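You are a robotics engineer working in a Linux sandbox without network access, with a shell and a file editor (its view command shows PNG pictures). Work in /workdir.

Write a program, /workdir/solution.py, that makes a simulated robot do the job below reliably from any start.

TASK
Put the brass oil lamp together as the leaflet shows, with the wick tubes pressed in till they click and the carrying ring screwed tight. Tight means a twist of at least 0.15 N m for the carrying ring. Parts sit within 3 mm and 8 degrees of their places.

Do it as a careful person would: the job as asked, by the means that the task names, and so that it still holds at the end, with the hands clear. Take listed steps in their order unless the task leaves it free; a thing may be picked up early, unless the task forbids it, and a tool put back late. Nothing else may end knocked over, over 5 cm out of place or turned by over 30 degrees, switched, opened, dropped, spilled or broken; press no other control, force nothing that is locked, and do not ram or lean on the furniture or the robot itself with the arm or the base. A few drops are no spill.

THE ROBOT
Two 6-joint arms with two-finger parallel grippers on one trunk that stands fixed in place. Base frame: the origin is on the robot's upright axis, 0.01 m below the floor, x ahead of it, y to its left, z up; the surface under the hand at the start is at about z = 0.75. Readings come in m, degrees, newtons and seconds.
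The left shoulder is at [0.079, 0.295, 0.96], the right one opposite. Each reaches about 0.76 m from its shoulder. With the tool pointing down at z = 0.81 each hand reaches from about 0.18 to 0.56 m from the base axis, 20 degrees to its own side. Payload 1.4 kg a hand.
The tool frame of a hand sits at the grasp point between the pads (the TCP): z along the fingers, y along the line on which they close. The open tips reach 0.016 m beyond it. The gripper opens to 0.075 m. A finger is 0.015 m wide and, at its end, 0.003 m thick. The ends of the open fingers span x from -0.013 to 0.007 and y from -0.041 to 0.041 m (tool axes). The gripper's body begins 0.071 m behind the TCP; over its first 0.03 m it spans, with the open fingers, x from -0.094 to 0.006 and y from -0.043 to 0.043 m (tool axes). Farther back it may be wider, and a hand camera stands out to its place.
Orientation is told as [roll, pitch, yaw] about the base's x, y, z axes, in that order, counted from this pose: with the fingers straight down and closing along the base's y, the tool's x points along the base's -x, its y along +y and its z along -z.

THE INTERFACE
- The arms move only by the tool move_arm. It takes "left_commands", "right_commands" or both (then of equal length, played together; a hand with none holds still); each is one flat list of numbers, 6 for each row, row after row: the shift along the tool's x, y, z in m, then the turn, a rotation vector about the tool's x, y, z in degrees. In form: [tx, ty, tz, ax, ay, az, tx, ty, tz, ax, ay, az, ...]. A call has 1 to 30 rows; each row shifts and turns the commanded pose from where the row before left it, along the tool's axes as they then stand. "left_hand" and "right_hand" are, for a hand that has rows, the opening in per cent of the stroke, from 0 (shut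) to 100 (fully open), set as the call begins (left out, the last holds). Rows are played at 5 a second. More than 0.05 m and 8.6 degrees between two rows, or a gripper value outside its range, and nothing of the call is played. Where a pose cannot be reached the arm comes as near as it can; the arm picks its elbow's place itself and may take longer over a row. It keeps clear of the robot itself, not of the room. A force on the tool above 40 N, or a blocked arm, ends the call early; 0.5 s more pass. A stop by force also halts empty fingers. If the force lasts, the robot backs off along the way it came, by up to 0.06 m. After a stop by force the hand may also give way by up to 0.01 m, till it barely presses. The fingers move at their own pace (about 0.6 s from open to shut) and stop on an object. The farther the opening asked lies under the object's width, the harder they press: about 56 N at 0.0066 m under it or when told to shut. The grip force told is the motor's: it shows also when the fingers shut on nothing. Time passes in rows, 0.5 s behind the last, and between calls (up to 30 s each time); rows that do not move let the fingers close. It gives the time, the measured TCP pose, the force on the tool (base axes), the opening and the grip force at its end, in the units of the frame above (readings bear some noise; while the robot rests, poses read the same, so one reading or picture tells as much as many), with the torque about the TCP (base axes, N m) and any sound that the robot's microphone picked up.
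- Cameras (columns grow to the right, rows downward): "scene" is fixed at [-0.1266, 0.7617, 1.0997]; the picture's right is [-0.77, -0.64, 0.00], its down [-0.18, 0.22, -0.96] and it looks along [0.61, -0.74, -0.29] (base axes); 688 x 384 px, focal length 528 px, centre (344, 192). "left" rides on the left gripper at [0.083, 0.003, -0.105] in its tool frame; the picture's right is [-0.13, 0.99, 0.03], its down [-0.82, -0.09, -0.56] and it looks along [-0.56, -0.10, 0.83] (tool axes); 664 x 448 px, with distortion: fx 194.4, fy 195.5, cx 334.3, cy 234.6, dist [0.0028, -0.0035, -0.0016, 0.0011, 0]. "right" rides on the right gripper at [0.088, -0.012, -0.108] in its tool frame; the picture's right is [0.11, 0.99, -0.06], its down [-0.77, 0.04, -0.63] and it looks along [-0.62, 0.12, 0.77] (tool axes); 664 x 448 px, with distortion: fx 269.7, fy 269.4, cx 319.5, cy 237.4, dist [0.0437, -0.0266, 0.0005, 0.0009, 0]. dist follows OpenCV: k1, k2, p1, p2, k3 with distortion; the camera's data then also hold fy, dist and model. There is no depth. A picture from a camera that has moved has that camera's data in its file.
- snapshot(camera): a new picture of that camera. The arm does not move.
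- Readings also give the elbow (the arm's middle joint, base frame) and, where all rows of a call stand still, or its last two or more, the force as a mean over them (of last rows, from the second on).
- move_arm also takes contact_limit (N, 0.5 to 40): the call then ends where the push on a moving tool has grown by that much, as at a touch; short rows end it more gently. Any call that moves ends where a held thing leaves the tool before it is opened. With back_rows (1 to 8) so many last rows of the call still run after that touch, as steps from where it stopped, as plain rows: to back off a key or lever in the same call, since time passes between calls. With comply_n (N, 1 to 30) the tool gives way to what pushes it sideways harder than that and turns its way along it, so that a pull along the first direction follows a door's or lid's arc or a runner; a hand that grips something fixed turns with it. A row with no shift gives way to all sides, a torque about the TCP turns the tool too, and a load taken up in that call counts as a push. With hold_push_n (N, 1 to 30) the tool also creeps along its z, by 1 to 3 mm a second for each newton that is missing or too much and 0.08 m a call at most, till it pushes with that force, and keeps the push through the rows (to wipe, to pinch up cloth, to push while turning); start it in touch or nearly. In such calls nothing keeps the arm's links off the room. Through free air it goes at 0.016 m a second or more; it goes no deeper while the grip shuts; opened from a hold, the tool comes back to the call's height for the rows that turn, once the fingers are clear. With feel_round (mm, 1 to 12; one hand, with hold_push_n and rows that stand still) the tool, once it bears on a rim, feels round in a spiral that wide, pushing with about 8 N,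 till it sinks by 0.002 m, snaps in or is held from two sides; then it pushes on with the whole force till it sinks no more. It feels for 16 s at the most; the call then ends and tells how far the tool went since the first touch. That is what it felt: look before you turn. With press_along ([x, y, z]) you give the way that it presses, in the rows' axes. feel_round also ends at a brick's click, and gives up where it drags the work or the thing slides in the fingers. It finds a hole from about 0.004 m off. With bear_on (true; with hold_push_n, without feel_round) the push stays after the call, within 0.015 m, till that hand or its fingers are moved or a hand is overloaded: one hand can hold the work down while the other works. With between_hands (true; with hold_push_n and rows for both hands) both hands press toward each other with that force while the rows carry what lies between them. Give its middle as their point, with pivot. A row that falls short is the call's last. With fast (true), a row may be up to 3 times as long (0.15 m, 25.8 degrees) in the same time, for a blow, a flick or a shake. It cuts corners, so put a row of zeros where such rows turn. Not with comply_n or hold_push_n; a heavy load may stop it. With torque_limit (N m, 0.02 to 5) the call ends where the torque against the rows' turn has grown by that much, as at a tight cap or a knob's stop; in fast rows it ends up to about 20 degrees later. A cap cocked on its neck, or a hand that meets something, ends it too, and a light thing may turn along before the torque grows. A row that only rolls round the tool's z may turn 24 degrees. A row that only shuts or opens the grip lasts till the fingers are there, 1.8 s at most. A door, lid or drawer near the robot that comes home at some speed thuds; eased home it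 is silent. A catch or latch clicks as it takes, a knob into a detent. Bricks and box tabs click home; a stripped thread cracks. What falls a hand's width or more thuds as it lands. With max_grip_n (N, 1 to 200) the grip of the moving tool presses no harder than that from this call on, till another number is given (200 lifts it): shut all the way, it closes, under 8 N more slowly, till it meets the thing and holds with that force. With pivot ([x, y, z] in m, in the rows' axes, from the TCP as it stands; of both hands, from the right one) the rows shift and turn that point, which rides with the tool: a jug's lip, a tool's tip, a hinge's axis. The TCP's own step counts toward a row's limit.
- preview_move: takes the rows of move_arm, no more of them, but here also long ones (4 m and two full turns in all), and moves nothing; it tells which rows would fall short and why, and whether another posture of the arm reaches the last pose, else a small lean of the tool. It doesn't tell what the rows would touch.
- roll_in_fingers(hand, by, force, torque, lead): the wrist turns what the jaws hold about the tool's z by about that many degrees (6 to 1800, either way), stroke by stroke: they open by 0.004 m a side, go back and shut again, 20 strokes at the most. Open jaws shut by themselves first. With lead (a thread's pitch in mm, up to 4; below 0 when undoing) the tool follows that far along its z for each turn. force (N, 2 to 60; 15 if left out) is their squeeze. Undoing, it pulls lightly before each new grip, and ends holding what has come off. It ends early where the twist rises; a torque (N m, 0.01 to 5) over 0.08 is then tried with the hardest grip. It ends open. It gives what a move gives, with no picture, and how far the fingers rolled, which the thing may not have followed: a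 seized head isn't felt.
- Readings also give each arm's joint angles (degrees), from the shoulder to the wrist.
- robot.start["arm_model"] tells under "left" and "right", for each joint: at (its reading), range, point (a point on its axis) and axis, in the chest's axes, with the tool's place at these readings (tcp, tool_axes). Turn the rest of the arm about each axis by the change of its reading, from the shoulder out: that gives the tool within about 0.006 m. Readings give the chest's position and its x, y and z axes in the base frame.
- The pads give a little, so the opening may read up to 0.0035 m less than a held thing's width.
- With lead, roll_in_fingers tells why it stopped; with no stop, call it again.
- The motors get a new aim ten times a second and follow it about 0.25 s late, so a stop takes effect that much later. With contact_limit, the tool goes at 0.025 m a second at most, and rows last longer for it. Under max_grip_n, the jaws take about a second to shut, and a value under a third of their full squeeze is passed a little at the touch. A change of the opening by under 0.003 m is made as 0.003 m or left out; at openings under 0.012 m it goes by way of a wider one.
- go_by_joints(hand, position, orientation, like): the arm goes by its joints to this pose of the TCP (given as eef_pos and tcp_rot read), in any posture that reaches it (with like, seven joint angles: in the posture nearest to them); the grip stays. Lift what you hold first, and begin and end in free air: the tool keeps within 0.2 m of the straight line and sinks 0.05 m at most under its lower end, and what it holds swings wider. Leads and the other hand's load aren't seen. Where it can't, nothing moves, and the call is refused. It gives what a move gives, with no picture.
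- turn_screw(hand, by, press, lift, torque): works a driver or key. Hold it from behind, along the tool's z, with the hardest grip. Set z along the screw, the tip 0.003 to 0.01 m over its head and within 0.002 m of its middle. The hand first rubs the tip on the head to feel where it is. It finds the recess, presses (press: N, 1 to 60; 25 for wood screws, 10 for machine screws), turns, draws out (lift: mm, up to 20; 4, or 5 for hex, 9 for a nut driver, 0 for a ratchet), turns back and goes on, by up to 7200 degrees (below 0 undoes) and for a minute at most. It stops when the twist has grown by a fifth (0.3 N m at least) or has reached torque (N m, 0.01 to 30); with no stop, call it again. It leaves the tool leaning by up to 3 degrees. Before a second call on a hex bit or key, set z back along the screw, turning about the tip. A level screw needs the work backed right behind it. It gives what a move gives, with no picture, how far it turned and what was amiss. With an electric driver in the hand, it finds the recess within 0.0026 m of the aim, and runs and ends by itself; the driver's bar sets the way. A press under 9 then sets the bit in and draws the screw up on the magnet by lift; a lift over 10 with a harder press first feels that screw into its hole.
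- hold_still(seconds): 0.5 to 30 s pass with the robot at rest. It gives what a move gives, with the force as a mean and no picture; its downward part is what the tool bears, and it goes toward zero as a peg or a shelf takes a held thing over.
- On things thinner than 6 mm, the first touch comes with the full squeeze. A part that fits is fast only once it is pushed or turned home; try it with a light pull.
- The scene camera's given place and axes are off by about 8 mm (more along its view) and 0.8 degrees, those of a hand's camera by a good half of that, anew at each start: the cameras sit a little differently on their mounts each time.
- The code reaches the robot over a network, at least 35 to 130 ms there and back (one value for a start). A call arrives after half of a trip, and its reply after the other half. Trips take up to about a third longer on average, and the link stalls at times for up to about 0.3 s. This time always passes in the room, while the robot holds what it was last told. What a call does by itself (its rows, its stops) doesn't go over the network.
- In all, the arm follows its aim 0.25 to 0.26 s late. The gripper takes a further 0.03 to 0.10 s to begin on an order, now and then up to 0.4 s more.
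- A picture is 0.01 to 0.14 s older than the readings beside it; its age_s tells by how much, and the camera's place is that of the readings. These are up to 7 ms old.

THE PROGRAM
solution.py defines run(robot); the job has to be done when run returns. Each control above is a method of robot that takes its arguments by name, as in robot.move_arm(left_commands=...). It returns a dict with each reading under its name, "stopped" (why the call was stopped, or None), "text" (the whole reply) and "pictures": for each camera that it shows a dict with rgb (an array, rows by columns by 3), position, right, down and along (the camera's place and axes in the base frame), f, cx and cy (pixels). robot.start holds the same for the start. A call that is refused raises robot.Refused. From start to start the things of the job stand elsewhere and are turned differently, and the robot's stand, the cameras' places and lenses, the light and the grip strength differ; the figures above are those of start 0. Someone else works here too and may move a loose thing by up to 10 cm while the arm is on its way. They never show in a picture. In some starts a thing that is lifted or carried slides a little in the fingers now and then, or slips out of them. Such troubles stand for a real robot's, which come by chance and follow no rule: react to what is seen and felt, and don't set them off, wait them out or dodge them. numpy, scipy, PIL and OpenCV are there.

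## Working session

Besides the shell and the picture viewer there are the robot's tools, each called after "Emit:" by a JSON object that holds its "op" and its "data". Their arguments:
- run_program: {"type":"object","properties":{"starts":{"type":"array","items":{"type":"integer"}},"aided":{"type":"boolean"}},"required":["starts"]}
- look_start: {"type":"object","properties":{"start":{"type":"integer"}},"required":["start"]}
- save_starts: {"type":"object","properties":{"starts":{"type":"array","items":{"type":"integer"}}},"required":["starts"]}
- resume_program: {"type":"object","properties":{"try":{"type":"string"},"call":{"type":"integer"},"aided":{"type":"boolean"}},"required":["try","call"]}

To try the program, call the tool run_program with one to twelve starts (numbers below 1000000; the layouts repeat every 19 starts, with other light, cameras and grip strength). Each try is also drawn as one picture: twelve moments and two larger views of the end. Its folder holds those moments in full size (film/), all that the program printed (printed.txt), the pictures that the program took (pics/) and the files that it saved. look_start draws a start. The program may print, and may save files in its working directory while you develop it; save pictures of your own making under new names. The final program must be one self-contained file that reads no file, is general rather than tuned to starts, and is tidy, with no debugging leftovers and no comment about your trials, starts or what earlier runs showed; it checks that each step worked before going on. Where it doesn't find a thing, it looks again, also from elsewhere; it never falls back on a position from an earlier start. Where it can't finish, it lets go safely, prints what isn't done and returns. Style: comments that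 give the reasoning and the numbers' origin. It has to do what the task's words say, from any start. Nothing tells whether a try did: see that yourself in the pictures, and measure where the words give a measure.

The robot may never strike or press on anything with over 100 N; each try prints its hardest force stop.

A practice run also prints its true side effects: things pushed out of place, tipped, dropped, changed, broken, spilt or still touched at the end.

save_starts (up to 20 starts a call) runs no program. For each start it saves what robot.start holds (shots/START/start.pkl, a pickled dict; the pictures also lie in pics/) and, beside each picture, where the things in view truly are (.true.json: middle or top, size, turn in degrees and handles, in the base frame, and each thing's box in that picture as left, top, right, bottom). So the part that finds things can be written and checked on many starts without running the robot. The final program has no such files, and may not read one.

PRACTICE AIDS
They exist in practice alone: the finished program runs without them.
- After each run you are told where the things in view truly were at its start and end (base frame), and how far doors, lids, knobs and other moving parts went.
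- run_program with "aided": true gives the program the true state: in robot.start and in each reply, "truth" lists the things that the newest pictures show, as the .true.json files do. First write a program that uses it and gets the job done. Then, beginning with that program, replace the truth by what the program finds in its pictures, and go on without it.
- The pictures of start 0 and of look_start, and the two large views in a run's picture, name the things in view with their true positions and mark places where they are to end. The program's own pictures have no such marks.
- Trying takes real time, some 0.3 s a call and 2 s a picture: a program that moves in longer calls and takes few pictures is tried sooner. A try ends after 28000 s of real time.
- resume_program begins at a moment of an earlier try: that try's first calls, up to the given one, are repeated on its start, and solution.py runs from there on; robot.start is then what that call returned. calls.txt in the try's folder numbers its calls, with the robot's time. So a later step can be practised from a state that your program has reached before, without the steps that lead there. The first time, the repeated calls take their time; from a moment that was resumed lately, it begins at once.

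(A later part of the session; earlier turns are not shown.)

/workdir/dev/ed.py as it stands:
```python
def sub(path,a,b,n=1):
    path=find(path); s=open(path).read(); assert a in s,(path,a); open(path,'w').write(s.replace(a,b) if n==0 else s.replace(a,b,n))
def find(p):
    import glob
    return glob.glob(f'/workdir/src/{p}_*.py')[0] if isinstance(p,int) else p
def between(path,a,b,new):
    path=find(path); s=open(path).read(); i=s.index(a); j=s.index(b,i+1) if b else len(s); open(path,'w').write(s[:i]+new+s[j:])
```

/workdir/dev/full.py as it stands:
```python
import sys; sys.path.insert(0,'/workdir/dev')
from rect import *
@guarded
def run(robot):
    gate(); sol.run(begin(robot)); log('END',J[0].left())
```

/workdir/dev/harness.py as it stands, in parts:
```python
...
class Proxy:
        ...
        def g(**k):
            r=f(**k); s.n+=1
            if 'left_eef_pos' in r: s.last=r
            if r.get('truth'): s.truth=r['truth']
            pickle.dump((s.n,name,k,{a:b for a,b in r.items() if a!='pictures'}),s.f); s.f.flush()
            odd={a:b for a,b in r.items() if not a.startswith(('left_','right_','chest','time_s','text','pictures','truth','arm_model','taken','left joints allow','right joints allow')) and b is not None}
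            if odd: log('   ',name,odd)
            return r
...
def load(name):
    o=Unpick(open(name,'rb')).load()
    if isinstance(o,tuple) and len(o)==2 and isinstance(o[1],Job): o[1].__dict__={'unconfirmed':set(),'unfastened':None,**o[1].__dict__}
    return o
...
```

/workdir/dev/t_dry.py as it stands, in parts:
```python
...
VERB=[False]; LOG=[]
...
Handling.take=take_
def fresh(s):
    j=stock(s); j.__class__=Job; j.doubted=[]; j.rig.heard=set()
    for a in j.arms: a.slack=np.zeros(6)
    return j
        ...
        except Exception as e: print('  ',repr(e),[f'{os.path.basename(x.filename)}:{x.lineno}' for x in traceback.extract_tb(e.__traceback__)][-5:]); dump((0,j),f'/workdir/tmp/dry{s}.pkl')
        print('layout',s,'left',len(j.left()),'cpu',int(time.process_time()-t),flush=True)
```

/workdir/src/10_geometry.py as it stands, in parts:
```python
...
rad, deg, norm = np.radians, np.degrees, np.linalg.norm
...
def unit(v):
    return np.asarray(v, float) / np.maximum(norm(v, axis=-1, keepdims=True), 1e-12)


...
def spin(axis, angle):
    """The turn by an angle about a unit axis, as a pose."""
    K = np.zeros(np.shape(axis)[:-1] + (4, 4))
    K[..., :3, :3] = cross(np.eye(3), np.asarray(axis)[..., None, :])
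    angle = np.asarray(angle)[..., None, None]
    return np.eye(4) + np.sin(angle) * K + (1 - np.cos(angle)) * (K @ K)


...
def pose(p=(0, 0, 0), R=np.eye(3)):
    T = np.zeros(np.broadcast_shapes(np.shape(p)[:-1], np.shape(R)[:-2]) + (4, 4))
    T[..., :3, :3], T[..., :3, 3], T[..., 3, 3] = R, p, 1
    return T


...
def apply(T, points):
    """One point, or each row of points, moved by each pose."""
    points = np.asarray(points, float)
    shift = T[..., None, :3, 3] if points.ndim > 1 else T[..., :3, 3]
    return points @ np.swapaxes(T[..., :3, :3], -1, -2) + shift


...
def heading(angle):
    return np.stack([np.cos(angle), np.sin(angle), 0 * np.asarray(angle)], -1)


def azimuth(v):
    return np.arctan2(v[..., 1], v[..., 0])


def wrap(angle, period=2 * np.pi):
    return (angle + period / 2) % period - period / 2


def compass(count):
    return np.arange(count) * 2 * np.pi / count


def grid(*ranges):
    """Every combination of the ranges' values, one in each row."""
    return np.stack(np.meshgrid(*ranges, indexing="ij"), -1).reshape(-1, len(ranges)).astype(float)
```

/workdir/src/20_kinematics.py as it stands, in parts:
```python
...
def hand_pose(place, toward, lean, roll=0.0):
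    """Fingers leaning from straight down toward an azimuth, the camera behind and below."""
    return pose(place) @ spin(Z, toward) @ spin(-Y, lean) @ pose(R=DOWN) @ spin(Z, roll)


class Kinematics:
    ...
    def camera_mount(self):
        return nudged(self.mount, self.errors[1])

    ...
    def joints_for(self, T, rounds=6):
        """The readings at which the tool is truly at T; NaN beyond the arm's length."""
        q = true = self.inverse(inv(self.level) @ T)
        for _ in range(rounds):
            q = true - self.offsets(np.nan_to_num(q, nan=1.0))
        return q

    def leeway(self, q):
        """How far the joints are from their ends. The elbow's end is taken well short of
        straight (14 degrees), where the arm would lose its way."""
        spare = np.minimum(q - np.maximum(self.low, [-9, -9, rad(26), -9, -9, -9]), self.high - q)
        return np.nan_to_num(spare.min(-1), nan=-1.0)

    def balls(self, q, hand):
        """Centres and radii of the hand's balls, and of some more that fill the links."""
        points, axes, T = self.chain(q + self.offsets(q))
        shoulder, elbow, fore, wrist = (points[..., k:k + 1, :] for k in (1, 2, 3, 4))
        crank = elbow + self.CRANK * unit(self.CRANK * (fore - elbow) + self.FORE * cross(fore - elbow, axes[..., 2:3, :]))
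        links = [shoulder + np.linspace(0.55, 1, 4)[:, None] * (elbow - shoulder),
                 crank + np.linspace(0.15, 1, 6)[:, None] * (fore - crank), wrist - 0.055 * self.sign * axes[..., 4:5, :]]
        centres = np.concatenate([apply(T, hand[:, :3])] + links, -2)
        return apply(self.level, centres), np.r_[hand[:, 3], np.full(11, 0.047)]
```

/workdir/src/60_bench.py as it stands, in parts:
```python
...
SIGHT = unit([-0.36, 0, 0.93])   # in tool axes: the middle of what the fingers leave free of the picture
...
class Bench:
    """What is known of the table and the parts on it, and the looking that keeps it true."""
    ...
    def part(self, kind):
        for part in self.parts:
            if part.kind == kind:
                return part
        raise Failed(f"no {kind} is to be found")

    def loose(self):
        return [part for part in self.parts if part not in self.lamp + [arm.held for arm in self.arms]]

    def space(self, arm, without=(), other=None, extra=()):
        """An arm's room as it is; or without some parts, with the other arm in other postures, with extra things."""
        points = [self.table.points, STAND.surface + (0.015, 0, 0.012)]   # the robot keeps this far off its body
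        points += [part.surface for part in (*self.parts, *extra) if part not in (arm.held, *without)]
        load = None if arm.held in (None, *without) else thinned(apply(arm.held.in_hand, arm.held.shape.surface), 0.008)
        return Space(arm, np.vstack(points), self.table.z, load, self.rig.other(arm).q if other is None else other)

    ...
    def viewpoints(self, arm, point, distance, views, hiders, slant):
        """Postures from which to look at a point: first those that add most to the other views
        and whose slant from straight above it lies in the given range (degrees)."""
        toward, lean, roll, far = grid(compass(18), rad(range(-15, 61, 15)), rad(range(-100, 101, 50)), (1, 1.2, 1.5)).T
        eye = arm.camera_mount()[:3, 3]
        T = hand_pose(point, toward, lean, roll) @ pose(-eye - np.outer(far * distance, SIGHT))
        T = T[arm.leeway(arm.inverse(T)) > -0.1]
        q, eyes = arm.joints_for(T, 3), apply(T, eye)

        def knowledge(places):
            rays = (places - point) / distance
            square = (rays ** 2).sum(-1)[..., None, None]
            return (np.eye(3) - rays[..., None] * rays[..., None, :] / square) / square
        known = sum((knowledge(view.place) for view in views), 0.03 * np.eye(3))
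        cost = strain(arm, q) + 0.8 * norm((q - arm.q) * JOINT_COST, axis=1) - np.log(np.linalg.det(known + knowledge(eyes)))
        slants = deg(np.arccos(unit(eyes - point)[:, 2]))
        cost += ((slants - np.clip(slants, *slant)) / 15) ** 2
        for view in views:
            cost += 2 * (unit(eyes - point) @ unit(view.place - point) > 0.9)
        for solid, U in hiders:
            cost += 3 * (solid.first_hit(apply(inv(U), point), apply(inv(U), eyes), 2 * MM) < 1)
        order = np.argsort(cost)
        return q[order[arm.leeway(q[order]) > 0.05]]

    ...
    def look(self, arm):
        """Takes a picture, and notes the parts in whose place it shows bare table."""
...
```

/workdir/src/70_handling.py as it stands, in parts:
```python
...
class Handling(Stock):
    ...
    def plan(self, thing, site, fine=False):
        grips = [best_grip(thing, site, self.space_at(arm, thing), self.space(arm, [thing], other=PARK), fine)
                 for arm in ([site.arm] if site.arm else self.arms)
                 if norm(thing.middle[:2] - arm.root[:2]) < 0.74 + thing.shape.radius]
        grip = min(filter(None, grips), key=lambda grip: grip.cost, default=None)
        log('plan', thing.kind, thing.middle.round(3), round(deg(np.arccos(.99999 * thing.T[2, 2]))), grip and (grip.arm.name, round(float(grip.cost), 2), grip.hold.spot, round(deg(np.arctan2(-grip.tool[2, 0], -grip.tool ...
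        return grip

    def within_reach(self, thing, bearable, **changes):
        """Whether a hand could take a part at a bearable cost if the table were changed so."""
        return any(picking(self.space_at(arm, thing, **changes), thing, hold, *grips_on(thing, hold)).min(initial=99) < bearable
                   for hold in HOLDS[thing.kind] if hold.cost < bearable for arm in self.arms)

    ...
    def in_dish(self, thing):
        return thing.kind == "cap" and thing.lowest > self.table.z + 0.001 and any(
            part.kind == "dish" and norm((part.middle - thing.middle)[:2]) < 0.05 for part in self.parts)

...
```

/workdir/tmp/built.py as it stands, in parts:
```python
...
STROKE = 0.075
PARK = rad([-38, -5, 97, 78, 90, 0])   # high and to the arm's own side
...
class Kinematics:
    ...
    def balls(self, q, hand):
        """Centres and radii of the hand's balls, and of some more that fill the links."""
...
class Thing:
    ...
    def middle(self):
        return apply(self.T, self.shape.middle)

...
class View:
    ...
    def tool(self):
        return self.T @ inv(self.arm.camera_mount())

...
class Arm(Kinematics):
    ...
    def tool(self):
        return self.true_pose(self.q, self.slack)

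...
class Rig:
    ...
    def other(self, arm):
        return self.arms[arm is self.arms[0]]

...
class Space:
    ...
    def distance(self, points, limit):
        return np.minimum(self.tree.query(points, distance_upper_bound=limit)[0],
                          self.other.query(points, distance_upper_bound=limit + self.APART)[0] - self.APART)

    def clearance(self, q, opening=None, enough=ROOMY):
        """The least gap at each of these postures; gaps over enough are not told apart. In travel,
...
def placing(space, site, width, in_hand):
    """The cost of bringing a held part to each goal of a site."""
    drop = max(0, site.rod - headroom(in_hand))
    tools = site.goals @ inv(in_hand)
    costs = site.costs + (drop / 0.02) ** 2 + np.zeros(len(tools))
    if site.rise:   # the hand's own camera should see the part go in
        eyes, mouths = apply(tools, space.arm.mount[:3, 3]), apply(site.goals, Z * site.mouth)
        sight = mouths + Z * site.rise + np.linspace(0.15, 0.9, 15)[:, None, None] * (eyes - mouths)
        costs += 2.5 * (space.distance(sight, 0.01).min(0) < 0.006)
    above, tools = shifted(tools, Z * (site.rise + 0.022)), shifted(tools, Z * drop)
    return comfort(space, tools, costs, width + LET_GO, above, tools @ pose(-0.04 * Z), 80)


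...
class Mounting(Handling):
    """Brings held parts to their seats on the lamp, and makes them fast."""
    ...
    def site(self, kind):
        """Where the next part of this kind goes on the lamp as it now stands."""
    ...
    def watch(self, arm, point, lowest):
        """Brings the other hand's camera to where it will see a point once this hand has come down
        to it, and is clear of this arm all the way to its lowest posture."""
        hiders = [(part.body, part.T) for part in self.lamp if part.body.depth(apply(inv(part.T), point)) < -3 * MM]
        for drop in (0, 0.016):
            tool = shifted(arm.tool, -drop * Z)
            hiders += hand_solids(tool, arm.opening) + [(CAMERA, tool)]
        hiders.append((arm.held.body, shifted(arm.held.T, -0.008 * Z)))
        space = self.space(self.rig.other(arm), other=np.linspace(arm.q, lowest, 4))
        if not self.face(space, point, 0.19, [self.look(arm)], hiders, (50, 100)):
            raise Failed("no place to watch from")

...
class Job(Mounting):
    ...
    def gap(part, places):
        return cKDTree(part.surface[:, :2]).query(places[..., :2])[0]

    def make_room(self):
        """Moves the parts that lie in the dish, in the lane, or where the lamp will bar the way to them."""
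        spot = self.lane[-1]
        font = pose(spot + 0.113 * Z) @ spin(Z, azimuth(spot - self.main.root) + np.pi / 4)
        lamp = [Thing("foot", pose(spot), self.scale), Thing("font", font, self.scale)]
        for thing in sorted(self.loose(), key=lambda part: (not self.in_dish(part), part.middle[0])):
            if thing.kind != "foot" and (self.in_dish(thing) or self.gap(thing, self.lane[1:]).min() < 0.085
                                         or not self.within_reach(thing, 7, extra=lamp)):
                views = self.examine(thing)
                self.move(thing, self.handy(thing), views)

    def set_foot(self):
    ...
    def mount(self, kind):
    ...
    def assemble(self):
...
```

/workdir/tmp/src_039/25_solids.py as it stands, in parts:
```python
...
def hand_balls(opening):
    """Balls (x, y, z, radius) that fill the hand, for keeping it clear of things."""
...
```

```bash
cd /workdir; cat > dev/t_why.py <<'EOF'
from t_dry import *
def why(space,q,opening=None):
    arm=space.arm
    hand=np.vstack([hand_balls(arm.opening if opening is None else opening),space.load]); c,r=arm.balls(q,hand)
    a,i=space.tree.query(c); a=a-r; b=space.other.query(c)[0]-space.APART-r; h=(c[:,2]-r-space.floor)/3
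    f=lambda g:(round(g.min()*1000,1),int(g.argmin()-len(hand)) if g.argmin()>=len(hand) else 'hand')
    return dict(things=f(a),at=space.tree.data[i[a.argmin()]].round(3),other=f(b),floor=f(h))
if __name__=='__main__':
    tr=Bench.travel
    def travel(s,arm,q,opening=None):
        try: tr(s,arm,q,opening)
        except Failed:
            sp=s.space(arm); print('from',deg(arm.q).round(),why(sp,arm.q)); print('to',deg(q).round(),why(sp,q,opening)); print('park',why(sp,PARK)); sys.exit()
    Bench.travel=travel
    fc=Bench.face
    def face(s,space,*a):
        ok=fc(s,space,*a)
        if not ok:
            print('face from',deg(space.arm.q).round(),why(space,space.arm.q)); Q=s.viewpoints(space.arm,*a); g=space.clearance(Q,STROKE); print(len(Q),(g>.018).sum())
            for q in Q[np.argsort(-g)[:6]]: print(deg(q).round(),why(space,q,STROKE))
            sys.exit()
        return ok
    Bench.face=face
    np.random.seed(0); fresh(int(sys.argv[1])).assemble()
EOF
cd dev; (timeout 500 python t_why.py 3 & timeout 500 python t_why.py 0; wait); grep -n "^STAND" -B2 -A4 ../src/25_solids.py
```

```text
from [ 12.  27. 100.  27.  77. -76.] {'things': (np.float64(25.1), 0), 'at': array([0.137, 0.285, 1.012]), 'other': (np.float64(480.1), 3), 'floor': (np.float64(31.3), 'hand')}
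to [ 17.  60.  53.  54.  82. -60.] {'things': (np.float64(12.3), 0), 'at': array([0.142, 0.28 , 1.012]), 'other': (np.float64(471.3), 2), 'floor': (np.float64(15.3), 'hand')}
park {'things': (np.float64(38.3), 0), 'at': array([0.06 , 0.306, 1.012]), 'other': (np.float64(488.4), 3), 'floor': (np.float64(89.6), 'hand')}
face from [-38.  -5.  97.  78.  90.   0.] {'things': (np.float64(45.3), 0), 'at': array([0.069, 0.305, 1.012]), 'other': (np.float64(294.5), 0), 'floor': (np.float64(87.6), 'hand')}
195 0
[  27.   14.   93.   43.   33. -111.] {'things': (np.float64(39.5), 0), 'at': array([0.114, 0.271, 1.012]), 'other': (np.float64(7.9), 'hand'), 'floor': (np.float64(78.9), 'hand')}
[24. 24. 83. 47. 32. 34.] {'things': (np.float64(30.4), 0), 'at': array([0.135, 0.267, 1.012]), 'other': (np.float64(6.3), 'hand'), 'floor': (np.float64(83.0), 'hand')}
[31. 31. 56. 70. 48. 36.] {'things': (np.float64(23.8), 0), 'at': array([0.132, 0.263, 1.012]), 'other': (np.float64(-2.9), 'hand'), 'floor': (np.float64(94.8), 'hand')}
[ 25.  22.  82.  48.  33. -13.] {'things': (np.float64(32.2), 0), 'at': array([0.133, 0.264, 1.012]), 'other': (np.float64(-3.4), 'hand'), 'floor': (np.float64(79.9), 'hand')}
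[ 27.  18.  86.  46.  33. -61.] {'things': (np.float64(36.4), 0), 'at': array([0.123, 0.268, 1.012]), 'other': (np.float64(-13.4), 'hand'), 'floor': (np.float64(78.7), 'hand')}
[29. 30. 81. 36. 34. 42.] {'things': (np.float64(24.6), 0), 'at': array([0.133, 0.264, 1.012]), 'other': (np.float64(-14.9), 'hand'), 'floor': (np.float64(73.1), 'hand')}
100-CAMERA = Solid([block((-20, 88), (-5, 5), (-118, -128)), block((74, 102), (-12, 12), (-107, -135))])
101-# The plate that bears the arms (in pieces, as a camera sees only some of it) and the shoulders, in the base frame.
102:STAND = Solid([block((90, 166), (y, y + 86), (750, 860)) for y in range(-430, 430, 86)]
103-              + [lathed(50, 860, 50, 1000) + (0.079, y, 0) for y in (-0.295, 0.295)])
104-
105-
106-def hand_solids(tool, opening):
```

```bash
cd /workdir/dev && PYTHONPATH=. python - <<'EOF'
from ed import *
sub(20,"np.linspace(0.55, 1, 4)","np.linspace(0.7, 1, 3)")
sub(20,"np.full(11, 0.047)","np.full(10, 0.047)")
EOF
sed -n 1,60p ../src/20_kinematics.py | grep -n "def hand_pose" -A12; grep -n "def hand_pose" -A12 ../src/*.py | cut -d- -f3-; cat > t_w.py <<'EOF'
from t_why import *
fc=Bench.face
def face(s,space,point,distance,views,hiders,slant):
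    if slant[0]==50:
        arm=space.arm; o=s.rig.other(arm); print('holder',o.name,o.held.kind,deg(o.q).round(),'tool z',o.tool[:3,2].round(2),'cam',(apply(o.tool,o.mount[:3,3])-point).round(3),'point',point.round(3))
        toward, lean, roll, far = grid(compass(18), rad(range(-15, 106, 15)), rad(range(-150, 151, 50)), (1, 1.2, 1.5,1.9)).T
        eye = arm.camera_mount()[:3, 3]
        T = hand_pose(point, toward, lean, roll) @ pose(-eye - np.outer(far * distance, SIGHT))
        q=arm.joints_for(T,3); ok=arm.leeway(q)>.05; g=np.full(len(q),-1.); g[ok]=space.clearance(q[ok],STROKE)
        sl=deg(np.arccos(unit(apply(T,eye)-point)[:,2]))
        for l in np.unique(lean): print(round(deg(l)),[(int((ok&(lean==l)&(far==f)).sum()),int(((g>.018)&(lean==l)&(far==f)).sum())) for f in np.unique(far)],np.unique(sl[(g>.018)&(lean==l)].round()))
        sys.exit()
    return fc(s,space,point,distance,views,hiders,slant)
Bench.face=face
np.random.seed(0); fresh(int(sys.argv[1])).assemble()
EOF
python t_w.py 0
```

```text
22:def hand_pose(place, toward, lean, roll=0.0):
23-    """Fingers leaning from straight down toward an azimuth, the camera behind and below."""
24-    return pose(place) @ spin(Z, toward) @ spin(-Y, lean) @ pose(R=DOWN) @ spin(Z, roll)
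25-
26-
27-class Kinematics:
28-    """One arm's geometry, as read and as it truly is. Lengths are those of its arm_model."""
29-
30-    UPPER, FORE, CRANK, WRIST, TOOL, ASIDE = 0.264, 0.245, 0.06, 0.074, 0.1663, 0.044
31-    FLANGE = np.array([[0, 0, 1.0], [0, 1, 0], [-1, 0, 0]])
32-
33-    def __init__(self, name, start):
34-        model = start["arm_model"][name]
../src/20_kinematics.py:22:def hand_pose(place, toward, lean, roll=0.0):
    """Fingers leaning from straight down toward an azimuth, the camera behind and below."""
    return pose(place) @ spin(Z, toward) @ spin(-Y, lean) @ pose(R=DOWN) @ spin(Z, roll)


class Kinematics:
    """One arm's geometry, as read and as it truly is. Lengths are those of its arm_model."""

    UPPER, FORE, CRANK, WRIST, TOOL, ASIDE = 0.264, 0.245, 0.06, 0.074, 0.1663, 0.044
    FLANGE = np.array([[0, 0, 1.0], [0, 1, 0], [-1, 0, 0]])

    def __init__(self, name, start):
        model = start["arm_model"][name]
holder right baluster [ 48.   0. 105.  54. 148.  68.] tool z [ 0.75 -0.43 -0.5 ] cam [-0.13   0.062  0.044] point [ 0.37  -0.141  0.956]
-15 [(1, 0), (0, 0), (0, 0), (0, 0)] []
0 [(0, 0), (0, 0), (0, 0), (0, 0)] []
15 [(2, 0), (0, 0), (0, 0), (0, 0)] []
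30 [(19, 0), (20, 0), (16, 0), (8, 0)] []
45 [(27, 0), (27, 0), (25, 0), (19, 0)] []
60 [(30, 0), (29, 0), (28, 0), (23, 3)] [75. 81.]
75 [(31, 0), (30, 0), (28, 1), (23, 14)] [57. 72. 89. 96.]
90 [(26, 0), (20, 0), (12, 4), (5, 3)] [ 86. 103. 111.]
105 [(0, 0), (0, 0), (0, 0), (0, 0)] []
```

```bash
cd /workdir/dev && PYTHONPATH=. python - <<'EOF'
from ed import *
sub(65,'''    if site.rise:   # the hand's own camera should see the part go in
''','''    if site.rise:   # the hand's own camera should see the part go in, and its body not stand in the other's way
''')
sub(65,'''        costs += 2.5 * (space.distance(sight, 0.01).min(0) < 0.006)
''','''        between = (tools[:, :3, 2] * heading(azimuth(mouths - space.arm.rig.other(space.arm).root))).sum(1)
        costs += 2.5 * (space.distance(sight, 0.01).min(0) < 0.006) + (np.maximum(0, between - 0.3) / 0.3) ** 2
''')
sub(60,"rad(range(-15, 61, 15))","rad(range(-15, 76, 15))")
sub(72,'''        if not self.face(space, point, 0.19, [self.look(arm)], hiders, (50, 100)):
''','''        views = [self.look(arm)]
        if not any(self.face(space, point, distance, views, hiders, (50, 100)) for distance in (0.19, 0.26)):
''')
sub('/workdir/dev/t_dry.py',"def fresh(s):",'''wt=Mounting.watch; WS=[]
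def watch(s,arm,point,lowest):
    wt(s,arm,point,lowest); o=s.rig.other(arm); e=s.look(o).place-point; m=s.look(arm).place-point
    WS.append('%s:%d/%d/%d'%(arm.held.kind[:3],norm(e)*1000,deg(np.arccos(unit(e)[2])),abs(deg(wrap(azimuth(e)-azimuth(m))))))
Mounting.watch=watch
def fresh(s):''')
sub('/workdir/dev/t_dry.py',"int(time.process_time()-t),flush=True)","int(time.process_time()-t),'takes',sum('closed' in l for l in LOG),' '.join(WS),flush=True); WS.clear(); LOG.clear()")
EOF
(python t_dry.py 0 2 4 6 8 10 12 14 16 18 > ../tmp/dryA.txt 2>&1 & python t_dry.py 3 1 5 7 9 11 13 15 17 > ../tmp/dryB.txt 2>&1; wait); cat ../tmp/dry[AB].txt
```

```text
Still running in the background as job /tmp/bash_jobs.1000/bc42c7e77e43 (pid 11317).
```

```bash
cd /workdir; cat /tmp/bash_jobs.1000/bc42c7e77e43/rc 2>/dev/null; pgrep -af t_dry; cat tmp/dry[AB].txt
```

```text
layout 0 left 0 cpu 120 takes 20 bal:189/72/136 dis:227/81/120 bal:229/72/121 fon:284/74/113 tub:189/58/113 tub:227/74/111 tub:189/72/87 tub:188/72/125 cap:228/81/96 cap:227/89/113 cap:189/96/130 cap:228/88/112 lid:228/88/97 arm:284/58/178 rin:228/72/164 shi:228/72/109 shi:228/88/115
layout 2 left 0 cpu 75 takes 19 bal:227/74/108 dis:227/72/103 bal:228/89/108 fon:283/81/98 tub:228/60/114 tub:227/60/104 tub:227/60/113 tub:189/66/170 cap:228/89/82 cap:228/89/81 cap:228/72/120 cap:227/74/105 lid:228/88/100 arm:227/96/92 rin:189/96/93 shi:285/81/98 shi:190/96/78
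   AttributeError("'types.SimpleNamespace' object has no attribute 'colour'") ['75_job.py:204', '75_job.py:199', '62_stock.py:90', '62_stock.py:25', '55_search.py:22']
layout 4 left 18 cpu 0 takes 0 
layout 6 left 0 cpu 97 takes 20 bal:228/81/105 dis:228/81/105 bal:228/96/114 fon:284/74/101 tub:191/72/110 tub:228/74/105 tub:228/58/97 tub:228/45/122 cap:228/80/102 cap:227/81/87 cap:227/81/137 cap:285/58/112 lid:227/81/114 arm:229/96/93 rin:284/58/148 shi:228/72/116 shi:228/89/101
SETBACK there is no way to get hold of the shield 
   AttributeError("'types.SimpleNamespace' object has no attribute 'colour'") ['75_job.py:233', '75_job.py:199', '62_stock.py:90', '62_stock.py:25', '55_search.py:22']
layout 8 left 18 cpu 30 takes 1 
layout 10 left 0 cpu 102 takes 22 bal:226/58/134 dis:228/81/110 bal:227/72/121 fon:285/74/97 tub:226/45/110 tub:227/74/134 tub:192/96/118 tub:227/45/124 cap:228/80/94 cap:227/88/98 cap:225/80/85 cap:284/58/106 lid:229/96/114 arm:228/89/105 rin:285/65/170 shi:285/74/97 shi:228/72/112
layout 12 left 0 cpu 107 takes 21 bal:227/72/102 dis:227/72/102 bal:227/81/103 fon:228/95/84 tub:228/45/117 tub:189/80/137 tub:190/80/124 tub:227/58/113 cap:227/80/104 cap:228/81/102 cap:227/88/122 cap:191/96/114 lid:227/81/99 arm:286/89/80 rin:189/95/99 shi:227/80/105 shi:189/96/125
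layout 14 left 0 cpu 114 takes 20 bal:226/72/106 dis:227/72/106 bal:227/72/106 fon:284/74/102 tub:189/58/124 tub:228/60/114 tub:190/81/154 tub:189/58/142 cap:228/81/119 cap:284/74/106 cap:227/89/121 cap:227/81/101 lid:226/88/111 arm:227/81/113 rin:190/96/94 shi:227/81/99 shi:228/81/118
layout 16 left 0 cpu 103 takes 21 bal:227/60/135 dis:227/72/105 bal:284/74/112 fon:228/89/104 tub:227/58/106 tub:228/80/106 tub:227/59/101 tub:228/44/157 cap:227/80/99 cap:285/74/120 cap:285/74/120 cap:228/45/136 lid:227/81/112 arm:228/88/78 rin:190/95/95 shi:227/80/99 shi:228/72/117
layout 3 left 0 cpu 97 takes 21 bal:228/81/111 dis:227/81/111 bal:226/80/111 fon:285/74/95 tub:227/44/110 tub:227/60/112 tub:189/72/109 tub:189/81/166 cap:227/88/96 cap:228/88/114 cap:228/81/126 cap:227/60/126 lid:228/81/111 arm:228/81/116 rin:227/88/151 shi:284/74/95 shi:228/72/110
SETBACK a straight move is out of the right arm's reach 
layout 1 left 0 cpu 125 takes 20 bal:285/60/104 dis:229/80/123 bal:229/81/123 fon:285/74/112 tub:189/72/119 tub:228/74/114 tub:227/74/101 tub:227/45/132 cap:228/89/112 cap:227/88/115 cap:227/80/108 cap:285/66/126 lid:284/81/124 arm:229/81/108 rin:285/58/159 shi:227/72/107 shi:189/96/129
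layout 5 left 0 cpu 86 takes 18 bal:227/72/105 dis:227/72/105 bal:228/72/105 fon:284/74/104 tub:190/58/128 tub:190/81/150 tub:227/58/103 tub:228/50/134 cap:228/88/118 cap:285/74/102 cap:285/74/109 cap:285/80/134 lid:227/88/98 arm:227/81/104 rin:284/65/176 shi:227/72/119 shi:228/72/119
layout 7 left 0 cpu 114 takes 21 bal:228/74/111 dis:228/74/111 bal:227/72/105 fon:284/74/102 tub:191/58/127 tub:190/66/151 tub:190/89/106 tub:228/46/140 cap:227/88/104 cap:228/80/142 cap:228/89/122 cap:227/72/135 lid:284/74/112 arm:286/66/146 rin:284/74/158 shi:228/88/123 shi:284/74/123
layout 9 left 0 cpu 90 takes 20 bal:227/72/106 dis:227/72/106 bal:227/72/106 fon:284/58/112 tub:190/58/127 tub:228/45/137 tub:190/58/95 tub:228/51/137 cap:228/81/102 cap:228/81/142 cap:228/89/121 cap:227/72/134 lid:227/72/108 arm:286/58/167 rin:190/96/98 shi:227/81/103 shi:228/72/120
layout 11 left 0 cpu 89 takes 18 bal:227/72/107 dis:228/72/107 bal:226/72/106 fon:284/74/102 tub:190/58/129 tub:226/45/118 tub:189/72/100 tub:228/45/137 cap:228/81/100 cap:228/81/143 cap:228/72/115 cap:228/72/101 lid:227/88/97 arm:228/75/127 rin:189/96/94 shi:228/81/99 shi:228/72/117
layout 13 left 0 cpu 114 takes 19 bal:228/58/132 dis:227/81/108 bal:227/74/105 fon:227/89/95 tub:228/60/120 tub:226/60/107 tub:226/60/112 tub:227/66/102 cap:228/81/112 cap:228/89/113 cap:227/81/96 cap:189/96/131 lid:227/81/111 arm:284/66/171 rin:190/96/106 shi:229/72/109 shi:227/81/111
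```

```bash
cd /workdir; cat dev/mod.py; sleep 120; pgrep -af t_dry; tail -n 3 tmp/dryA.txt | cut -c1-200; tail -n 4 tmp/dryB.txt | cut -c1-200; cd dev; cat > t_v.py <<'EOF'
from t_dry import *
VERB[0]=True; np.random.seed(0); j=fresh(int(sys.argv[1]))
for p in j.parts: print(p.kind,p.middle.round(3),end='; ')
j.set_foot()
EOF
python t_v.py 8 2>&1 | cut -c1-900 | grep -v "^  *[~^]"; grep -E "spot|plan" ../runs/038_start8/log.txt | head -8
```

```text
"""Loads src/*.py into one module, as the built solution would be."""
import glob, sys, types, os
os.environ.setdefault('OPENBLAS_NUM_THREADS','1')
m=types.ModuleType('sol'); sys.modules['sol']=m
for f in sorted(glob.glob('/workdir/src/*.py')): exec(compile(open(f).read(),f,'exec'),m.__dict__)
m.np.set_printoptions(precision=4,suppress=True,linewidth=170); m.cv2.setNumThreads(1)
layout 14 left 0 cpu 114 takes 20 bal:226/72/106 dis:227/72/106 bal:227/72/106 fon:284/74/102 tub:189/58/124 tub:228/60/114 tub:190/81/154 tub:189/58/142 cap:228/81/119 cap:284/74/106 cap:227/89/121 c
layout 16 left 0 cpu 103 takes 21 bal:227/60/135 dis:227/72/105 bal:284/74/112 fon:228/89/104 tub:227/58/106 tub:228/80/106 tub:227/59/101 tub:228/44/157 cap:227/80/99 cap:285/74/120 cap:285/74/120 ca
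layout 18 left 0 cpu 112 takes 21 bal:228/72/99 dis:227/72/100 bal:229/58/135 fon:228/88/94 tub:189/58/117 tub:227/58/103 tub:227/45/135 tub:190/72/90 cap:228/81/111 cap:228/88/116 cap:228/72/105 cap:
layout 11 left 0 cpu 89 takes 18 bal:227/72/107 dis:228/72/107 bal:226/72/106 fon:284/74/102 tub:190/58/129 tub:226/45/118 tub:189/72/100 tub:228/45/137 cap:228/81/100 cap:228/81/143 cap:228/72/115 ca
layout 13 left 0 cpu 114 takes 19 bal:228/58/132 dis:227/81/108 bal:227/74/105 fon:227/89/95 tub:228/60/120 tub:226/60/107 tub:226/60/112 tub:227/66/102 cap:228/81/112 cap:228/89/113 cap:227/81/96 cap
layout 15 left 0 cpu 91 takes 22 bal:228/74/111 dis:227/74/110 bal:227/80/104 fon:285/74/98 tub:189/58/110 tub:228/60/101 tub:190/74/115 tub:227/45/144 cap:228/89/99 cap:284/74/124 cap:228/72/118 cap:
layout 17 left 0 cpu 83 takes 20 bal:227/74/110 dis:227/74/110 bal:227/88/100 fon:285/74/100 tub:189/58/112 tub:227/58/102 tub:189/95/121 tub:227/45/147 cap:229/81/96 cap:228/81/107 cap:228/81/101 cap
foot [0.48  0.061 0.843]; dish [0.536 0.265 0.751]; font [ 0.467 -0.109  0.758]; arm [ 0.669 -0.089  0.761]; shield [ 0.423 -0.311  0.783]; shield [ 0.473 -0.342  0.783]; baluster [0.348 0.042 0.763]; lid [0.602 0.102 0.751]; ring [ 0.391 -0.287  0.787]; ball [0.646 0.184 0.751]; cap [0.342 0.289 0.753]; cap [0.344 0.127 0.753]; tube [0.563 0.379 0.748]; tube [0.599 0.36  0.748]; cap [0.516 0.399 0.753]; cap [0.467 0.23  0.753]; tube [0.387 0.486 0.748]; tube [0.432 0.169 0.748]; spot [ 0.4    -0.07    0.7425] 1.3315925290855992 [0.502, 0.41]
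plan font [ 0.467 -0.109  0.758] 0 ('right', 1.11, (0, 0, 22), 36, array([ 0.5 , -0.2 ,  0.74]), 0)
  arrived [-0.  0. -0.] [ -3.    1.1 -40.8]
  closed 0.054768 [-0.   0.  -0.   1.2 -5.5 -1.8]
plan shield [ 0.473 -0.342  0.783] 0 None
plan shield [ 0.473 -0.342  0.783] 0 None
nudge 7.080835993562078 [0.5577 0.8301 0.    ] 0.0
Traceback (most recent call last):
  File "/workdir/dev/t_v.py", line 4, in <module>
    j.set_foot()
  File "/workdir/src/75_job.py", line 50, in set_foot
    self.make_room()
  File "/workdir/src/75_job.py", line 46, in make_room
    self.move(thing, self.handy(thing), views)
  File "/workdir/src/70_handling.py", line 184, in move
    raise Failed(f"there is no way to get hold of the {thing.kind}")
sol.Failed: there is no way to get hold of the shield
151 266s spot [ 0.4    -0.07    0.7425] 1.3315925290855992 [0.502, 0.41]
159 282s plan font [ 0.467 -0.109  0.758] ('right', 1.1, (0, 0, 22), 36, array([ 0.5 , -0.2 ,  0.74]))
182 335s plan foot [0.48  0.061 0.842] ('left', 0.07, (0, 0, 105), 64, array([ 0.4  , -0.07 ,  0.743]))
209 383s SETBACK the foot is not on its spot
217 398s spot [ 0.4    -0.06    0.7425] 0.5976929835430983 [0.495, 0.416]
223 414s plan foot [ 0.464 -0.034  0.843] ('left', 0.03, (0, 0, 105), 64, array([ 0.4  , -0.06 ,  0.743]))
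260 481s plan baluster [0.349 0.042 0.762] ('left', 0.4, (0, 0, 43), 60, array([ 0.4  , -0.055,  0.769]))
316 566s plan dish [0.536 0.264 0.751] ('left', 0.59, (0, 0, 15), 51, array([ 0.399, -0.055,  0.812]))
```

```bash
cd /workdir/dev && PYTHONPATH=. python - <<'EOF'
from ed import *
sub(75,'''            if thing.kind != "foot" and (self.in_dish(thing) or self.gap(thing, self.lane[1:]).min() < 0.085
                                         or not self.within_reach(thing, 7, extra=lamp)):
''','''            if thing.kind != "foot" and (self.in_dish(thing) or self.gap(thing, self.lane[1:]).min() < 0.085
                                         or thing.kind != "shield" and not self.within_reach(thing, 7, extra=lamp)):
''')
sub(75,'''"""Moves the parts that lie in the dish, in the lane, or where the lamp will bar the way to them."""''','''"""Moves the parts that lie in the dish, in the lane, or where the lamp will bar the way to them.
        The shields are better left in their rack, since they cannot stand elsewhere."""''')
EOF
sed -n 1,58p ../src/65_grips.py; grep -n "^RESTS" -A4 ../src/*.py | cut -d- -f3-
cat > t_rack.py <<'EOF'
from t_dry import *
for run in sys.argv[1:]:
    j=load(f'/workdir/runs/{run}/ck_15.pkl')[1]; j.__class__=Job; np.random.seed(1)
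    for a in j.arms: a.q=PARK.copy()
    P=j.loose(); slots=[p.T[:2,3].copy() for p in P]; out=[]
    for k in range(8):
        for p,s in zip(P,np.random.permutation(slots) if k>3 else slots):
            if k: p.T=pose(np.r_[s,p.T[2,3]])@spin(Z,np.random.rand()*6.28)
        ring=j.part('ring'); c=lambda g:round(float(g.cost),1) if g else 99
        a=c(j.plan(ring,j.site('ring'))); j.parts.remove(ring)
        b=min(c(j.plan(p,j.site('shield'))) for p in P if p.kind=='shield'); j.parts.append(ring)
        out.append(f'{a}/{b}')
    print(run,[p.kind[0] for p in P],np.round(slots,2).tolist(),' '.join(out),flush=True)
EOF
(timeout 560 python t_rack.py 037_start{0,3,5} 038_start{4,6,8} 039_start1 & timeout 560 python t_rack.py 039_start{2,7,9,10,11,13,15,17}; wait) 2>&1 | cut -c1-220
```

```text
# ------------------------------------------------------------------- grips

ROUND, SIDES, FLAT, ENDS = X + Y, X, Y, Z   # the axes of a part along which fingers can close

# A place to hold a part by: its middle and width (mm), the kind of faces, how far beyond the TCP it
# is to lie (mm), the best lean of the fingers from the part's axis, the squeeze (N), a cost, and
# how far toward the fingers' slanted edge it is to lie (mm).
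Hold = namedtuple("Hold", "spot width faces depth lean squeeze cost aside", defaults=[0, 0])
HOLDS = {
    "foot": [Hold((0, 0, 105), 7.7, ROUND, 0, 66, 56)],
    "baluster": [Hold((0, 0, 43), 27, ROUND, 8, 60, 30), Hold((0, 0, 43), 26, ROUND, 13, 60, 30, 3),
                 Hold((0, 0, 19), 34, ROUND, 10, 60, 30, 2)],
    "dish": [Hold((0, 0, 15), 20.8, ROUND, 11, 48, 30), Hold((0, 0, 17), 20.8, ROUND, 13, 48, 30, 3)],
    "ball": [Hold((0, 0, 11), 27.8, ROUND, 10, 44, 25), Hold((0, 0, 14), 27.8, ROUND, 14, 44, 25, 3),
             Hold((0, 0, 16.5), 26, ROUND, 15, 44, 25, 9)],
    "font": [Hold((0, 0, 22), 56, ROUND, 8, 35, 40)],
    "tube": [Hold((0, 0, 15.5), 15.5, ROUND, 12, 76, 30), Hold((0, 0, 16), 32, ENDS, 12, 90, 15, 6)],
    "cap": [Hold((0, 0, 9), 15, ROUND, 12, 25, 15), Hold((0, 0, 11), 15, ROUND, 14, 25, 15, 3)],
    "lid": [Hold((0, 0, 17), 17.6, ROUND, 11, 30, 25), Hold((0, 0, 19), 17.6, ROUND, 13, 30, 25, 3),
            Hold((0, 0, 1.5), 47, ROUND, 10, 30, 40, 8)],
    "arm": [Hold((0, 0, 35), 19.6, ROUND, 9, 30, 40), Hold((0, 0, 40), 19.6, ROUND, 14, 20, 40, 2.5),
            Hold((ARM_END, 0, 10), 14, FLAT, 11, 45, 56, 8), Hold((-ARM_END, 0, 10), 14, FLAT, 11, 45, 56, 8)],
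    "ring": [Hold((0, 0, 35), 6.4, FLAT, 4, 20, 25, 0, 6), Hold((0, 0, 9), 18, ROUND, 12, 45, 30, 5),
             Hold((0, 0, 35), 37.4, SIDES, 14, 45, 30, 8)],
    "shield": [Hold((0, 0, 50), 2.2, FLAT, 2, 25, 25, 0, 4), Hold((0, 0, 15), 18, SIDES, 13.5, 76, 40, 4, 5),
               Hold((0, 0, 45), 49.4, SIDES, 14, -40, 40, 4.9, -4)],
}

# Where a part is to go: its possible poses with their costs, and how far above them it is when it
# begins to go in. mouth is the height on the part of what goes in first, rod that of the rod's top.
# arm, if given, is the only one that will do.
Site = namedtuple("Site", "goals costs rise mouth rod arm", defaults=[0.0, 0.0, None])
# One way to do it: the tool's pose in the part's frame, and the number of the goal.
Grip = namedtuple("Grip", "arm hold tool goal cost")

LET_GO = 0.011   # how much the fingers open to let a part go


def opening_for(hold):
    return float(np.clip((hold.width + 16) * MM, 0.028, STROKE))


def grips_on(thing, hold, fine=False):
    """Poses of the tool in a part's frame, and what speaks against each."""
    along = azimuth(thing.T[:3, 0 if abs(thing.T[2, 2]) > 0.9 else 2])
    rolls = [0, -30, 30, -90, 90] + [-12, 12, -22, 22, -38, 38, -55, 55] * fine
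    toward, lean, roll = grid(along + compass(24 + 24 * fine), rad(np.arange(-32, 81, 4 - 2.5 * fine)), rad(rolls)).T
    tools = inv(thing.T) @ hand_pose(thing.at(*hold.spot), toward, lean, roll) @ pose(MM * (X * hold.aside - Z * hold.depth))
    askew = np.arccos(np.clip(norm(tools[:, :3, 1] * hold.faces, axis=1), 0, 1))
    lean = np.arctan2(-tools[:, 2, 0], -tools[:, 2, 2])
    costs = hold.cost + askew / 0.08 + np.minimum(3, ((lean - rad(hold.lean)) / 0.35) ** 2)
    return tools[askew < 0.62], costs[askew < 0.62]


def squeezed(thing, hold, tool):
    """A part's pose in the hand, once the fingers have centred it and turned its faces to theirs."""
    T = inv(tool)
    spot = apply(T, np.multiply(hold.spot, MM * thing.scale))
../src/55_search.py:9:RESTS = {"foot": [0], "baluster": (0, 88, 102, 180), "ball": (0, 90), "tube": (90, 0), "cap": (0, 90),
         "lid": (0, 135, 180), "dish": (0, 172), "font": (0, 180), "arm": (0, 85), "ring": (0, 95), "shield": (0, 94)}


class Evidence:
039_start2 ['s', 's', 'r'] [[0.56, -0.35], [0.62, -0.36], [0.5, -0.33]] 0.1/0.0 0.0/0.3 0.0/0.1 2.3/0.1 0.2/0.1 0.1/0.0 2.5/0.1 0.6/0.1
037_start0 ['s', 's', 'r'] [[0.44, -0.35], [0.5, -0.34], [0.39, -0.34]] 0.2/0.1 0.0/0.0 0.1/0.1 0.1/0.1 0.1/0.0 0.1/0.0 0.1/0.1 2.3/0.1
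039_start7 ['s', 's', 'r'] [[0.33, -0.39], [0.39, -0.4], [0.29, -0.36]] 5.1/0.2 9.0/0.1 3.1/0.1 5.1/0.0 0.6/0.0 5.3/0.0 0.1/0.1 0.1/0.2
037_start3 ['s', 's', 'r'] [[0.38, -0.4], [0.44, -0.38], [0.34, -0.42]] 0.1/0.1 0.1/0.0 0.1/0.1 0.1/0.0 0.1/0.0 0.1/0.0 0.1/0.1 0.1/0.1
039_start9 ['s', 's', 'r'] [[0.34, -0.39], [0.4, -0.4], [0.29, -0.37]] 1.0/0.2 1.1/0.1 0.8/0.1 1.1/0.1 0.2/0.0 1.1/0.0 0.1/0.1 0.1/0.1
037_start5 ['s', 's', 'r'] [[0.37, -0.31], [0.43, -0.3], [0.31, -0.3]] 0.4/0.1 4.4/0.0 0.6/0.1 0.6/0.1 0.2/0.0 0.7/0.0 0.1/0.1 0.1/0.1
038_start4 ['s', 's', 'r'] [[0.37, -0.49], [0.32, -0.46], [0.29, -0.44]] 0.6/0.2 0.5/0.0 0.1/0.1 0.4/0.1 7.3/0.1 0.6/0.0 0.1/0.1 0.0/0.0
039_start10 ['s', 's', 'r'] [[0.36, -0.49], [0.31, -0.47], [0.25, -0.44]] 1.2/0.1 2.6/0.0 0.6/0.1 8.2/0.1 0.4/0.1 8.0/0.1 0.1/0.1 0.1/0.0
038_start6 ['s', 's', 'r'] [[0.49, -0.28], [0.44, -0.3], [0.38, -0.33]] 0.1/0.1 0.1/0.0 0.1/0.1 0.1/0.1 0.1/0.0 0.1/0.0 0.1/0.1 0.1/0.1
039_start11 ['s', 's', 'r'] [[0.52, -0.31], [0.46, -0.31], [0.4, -0.3]] 0.2/0.2 0.0/0.1 0.1/0.1 0.1/0.1 0.1/0.0 0.1/0.0 0.1/0.1 0.1/0.1
039_start13 ['s', 's', 'r'] [[0.48, -0.33], [0.42, -0.33], [0.35, -0.33]] 0.1/0.2 0.1/0.0 0.1/0.1 0.1/0.1 0.1/0.0 0.1/0.0 0.1/0.1 0.1/0.1
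038_start8 ['s', 's', 'r'] [[0.42, -0.31], [0.47, -0.34], [0.39, -0.29]] 0.2/0.7 0.6/0.0 0.3/0.4 0.1/0.6 0.1/0.5 0.1/0.5 4.1/0.1 0.8/0.3
039_start15 ['s', 's', 'r'] [[0.41, -0.45], [0.36, -0.42], [0.33, -0.4]] 0.2/0.1 0.2/0.0 0.1/0.1 0.2/0.0 7.1/0.0 0.2/0.0 0.1/0.1 0.1/0.1
039_start1 ['s', 's', 'r'] [[0.37, -0.3], [0.43, -0.3], [0.34, -0.31]] 0.1/0.0 0.4/0.0 0.1/0.1 0.1/0.1 0.1/0.1 0.1/0.0 0.2/0.5 3.8/0.1
039_start17 ['s', 's', 'r'] [[0.5, -0.44], [0.45, -0.45], [0.39, -0.47]] 0.1/0.1 0.1/0.0 0.1/0.1 0.0/0.0 0.1/0.0 0.0/0.0 0.1/0.1 0.1/0.1
```

```bash
cd /workdir && cp dev/full.py solution.py && rm -rf tmp/src_041 && cp -r src tmp/src_041 && cd dev && timeout 300 python t_dry.py 8 | cut -c1-100; pgrep -af t_dry
```

```text
SETBACK there is no way to get hold of the shield 
layout 8 left 0 cpu 98 takes 19 bal:226/72/104 dis:227/72/104 bal:227/80/106 fon:227/96/123 tub:227/
```

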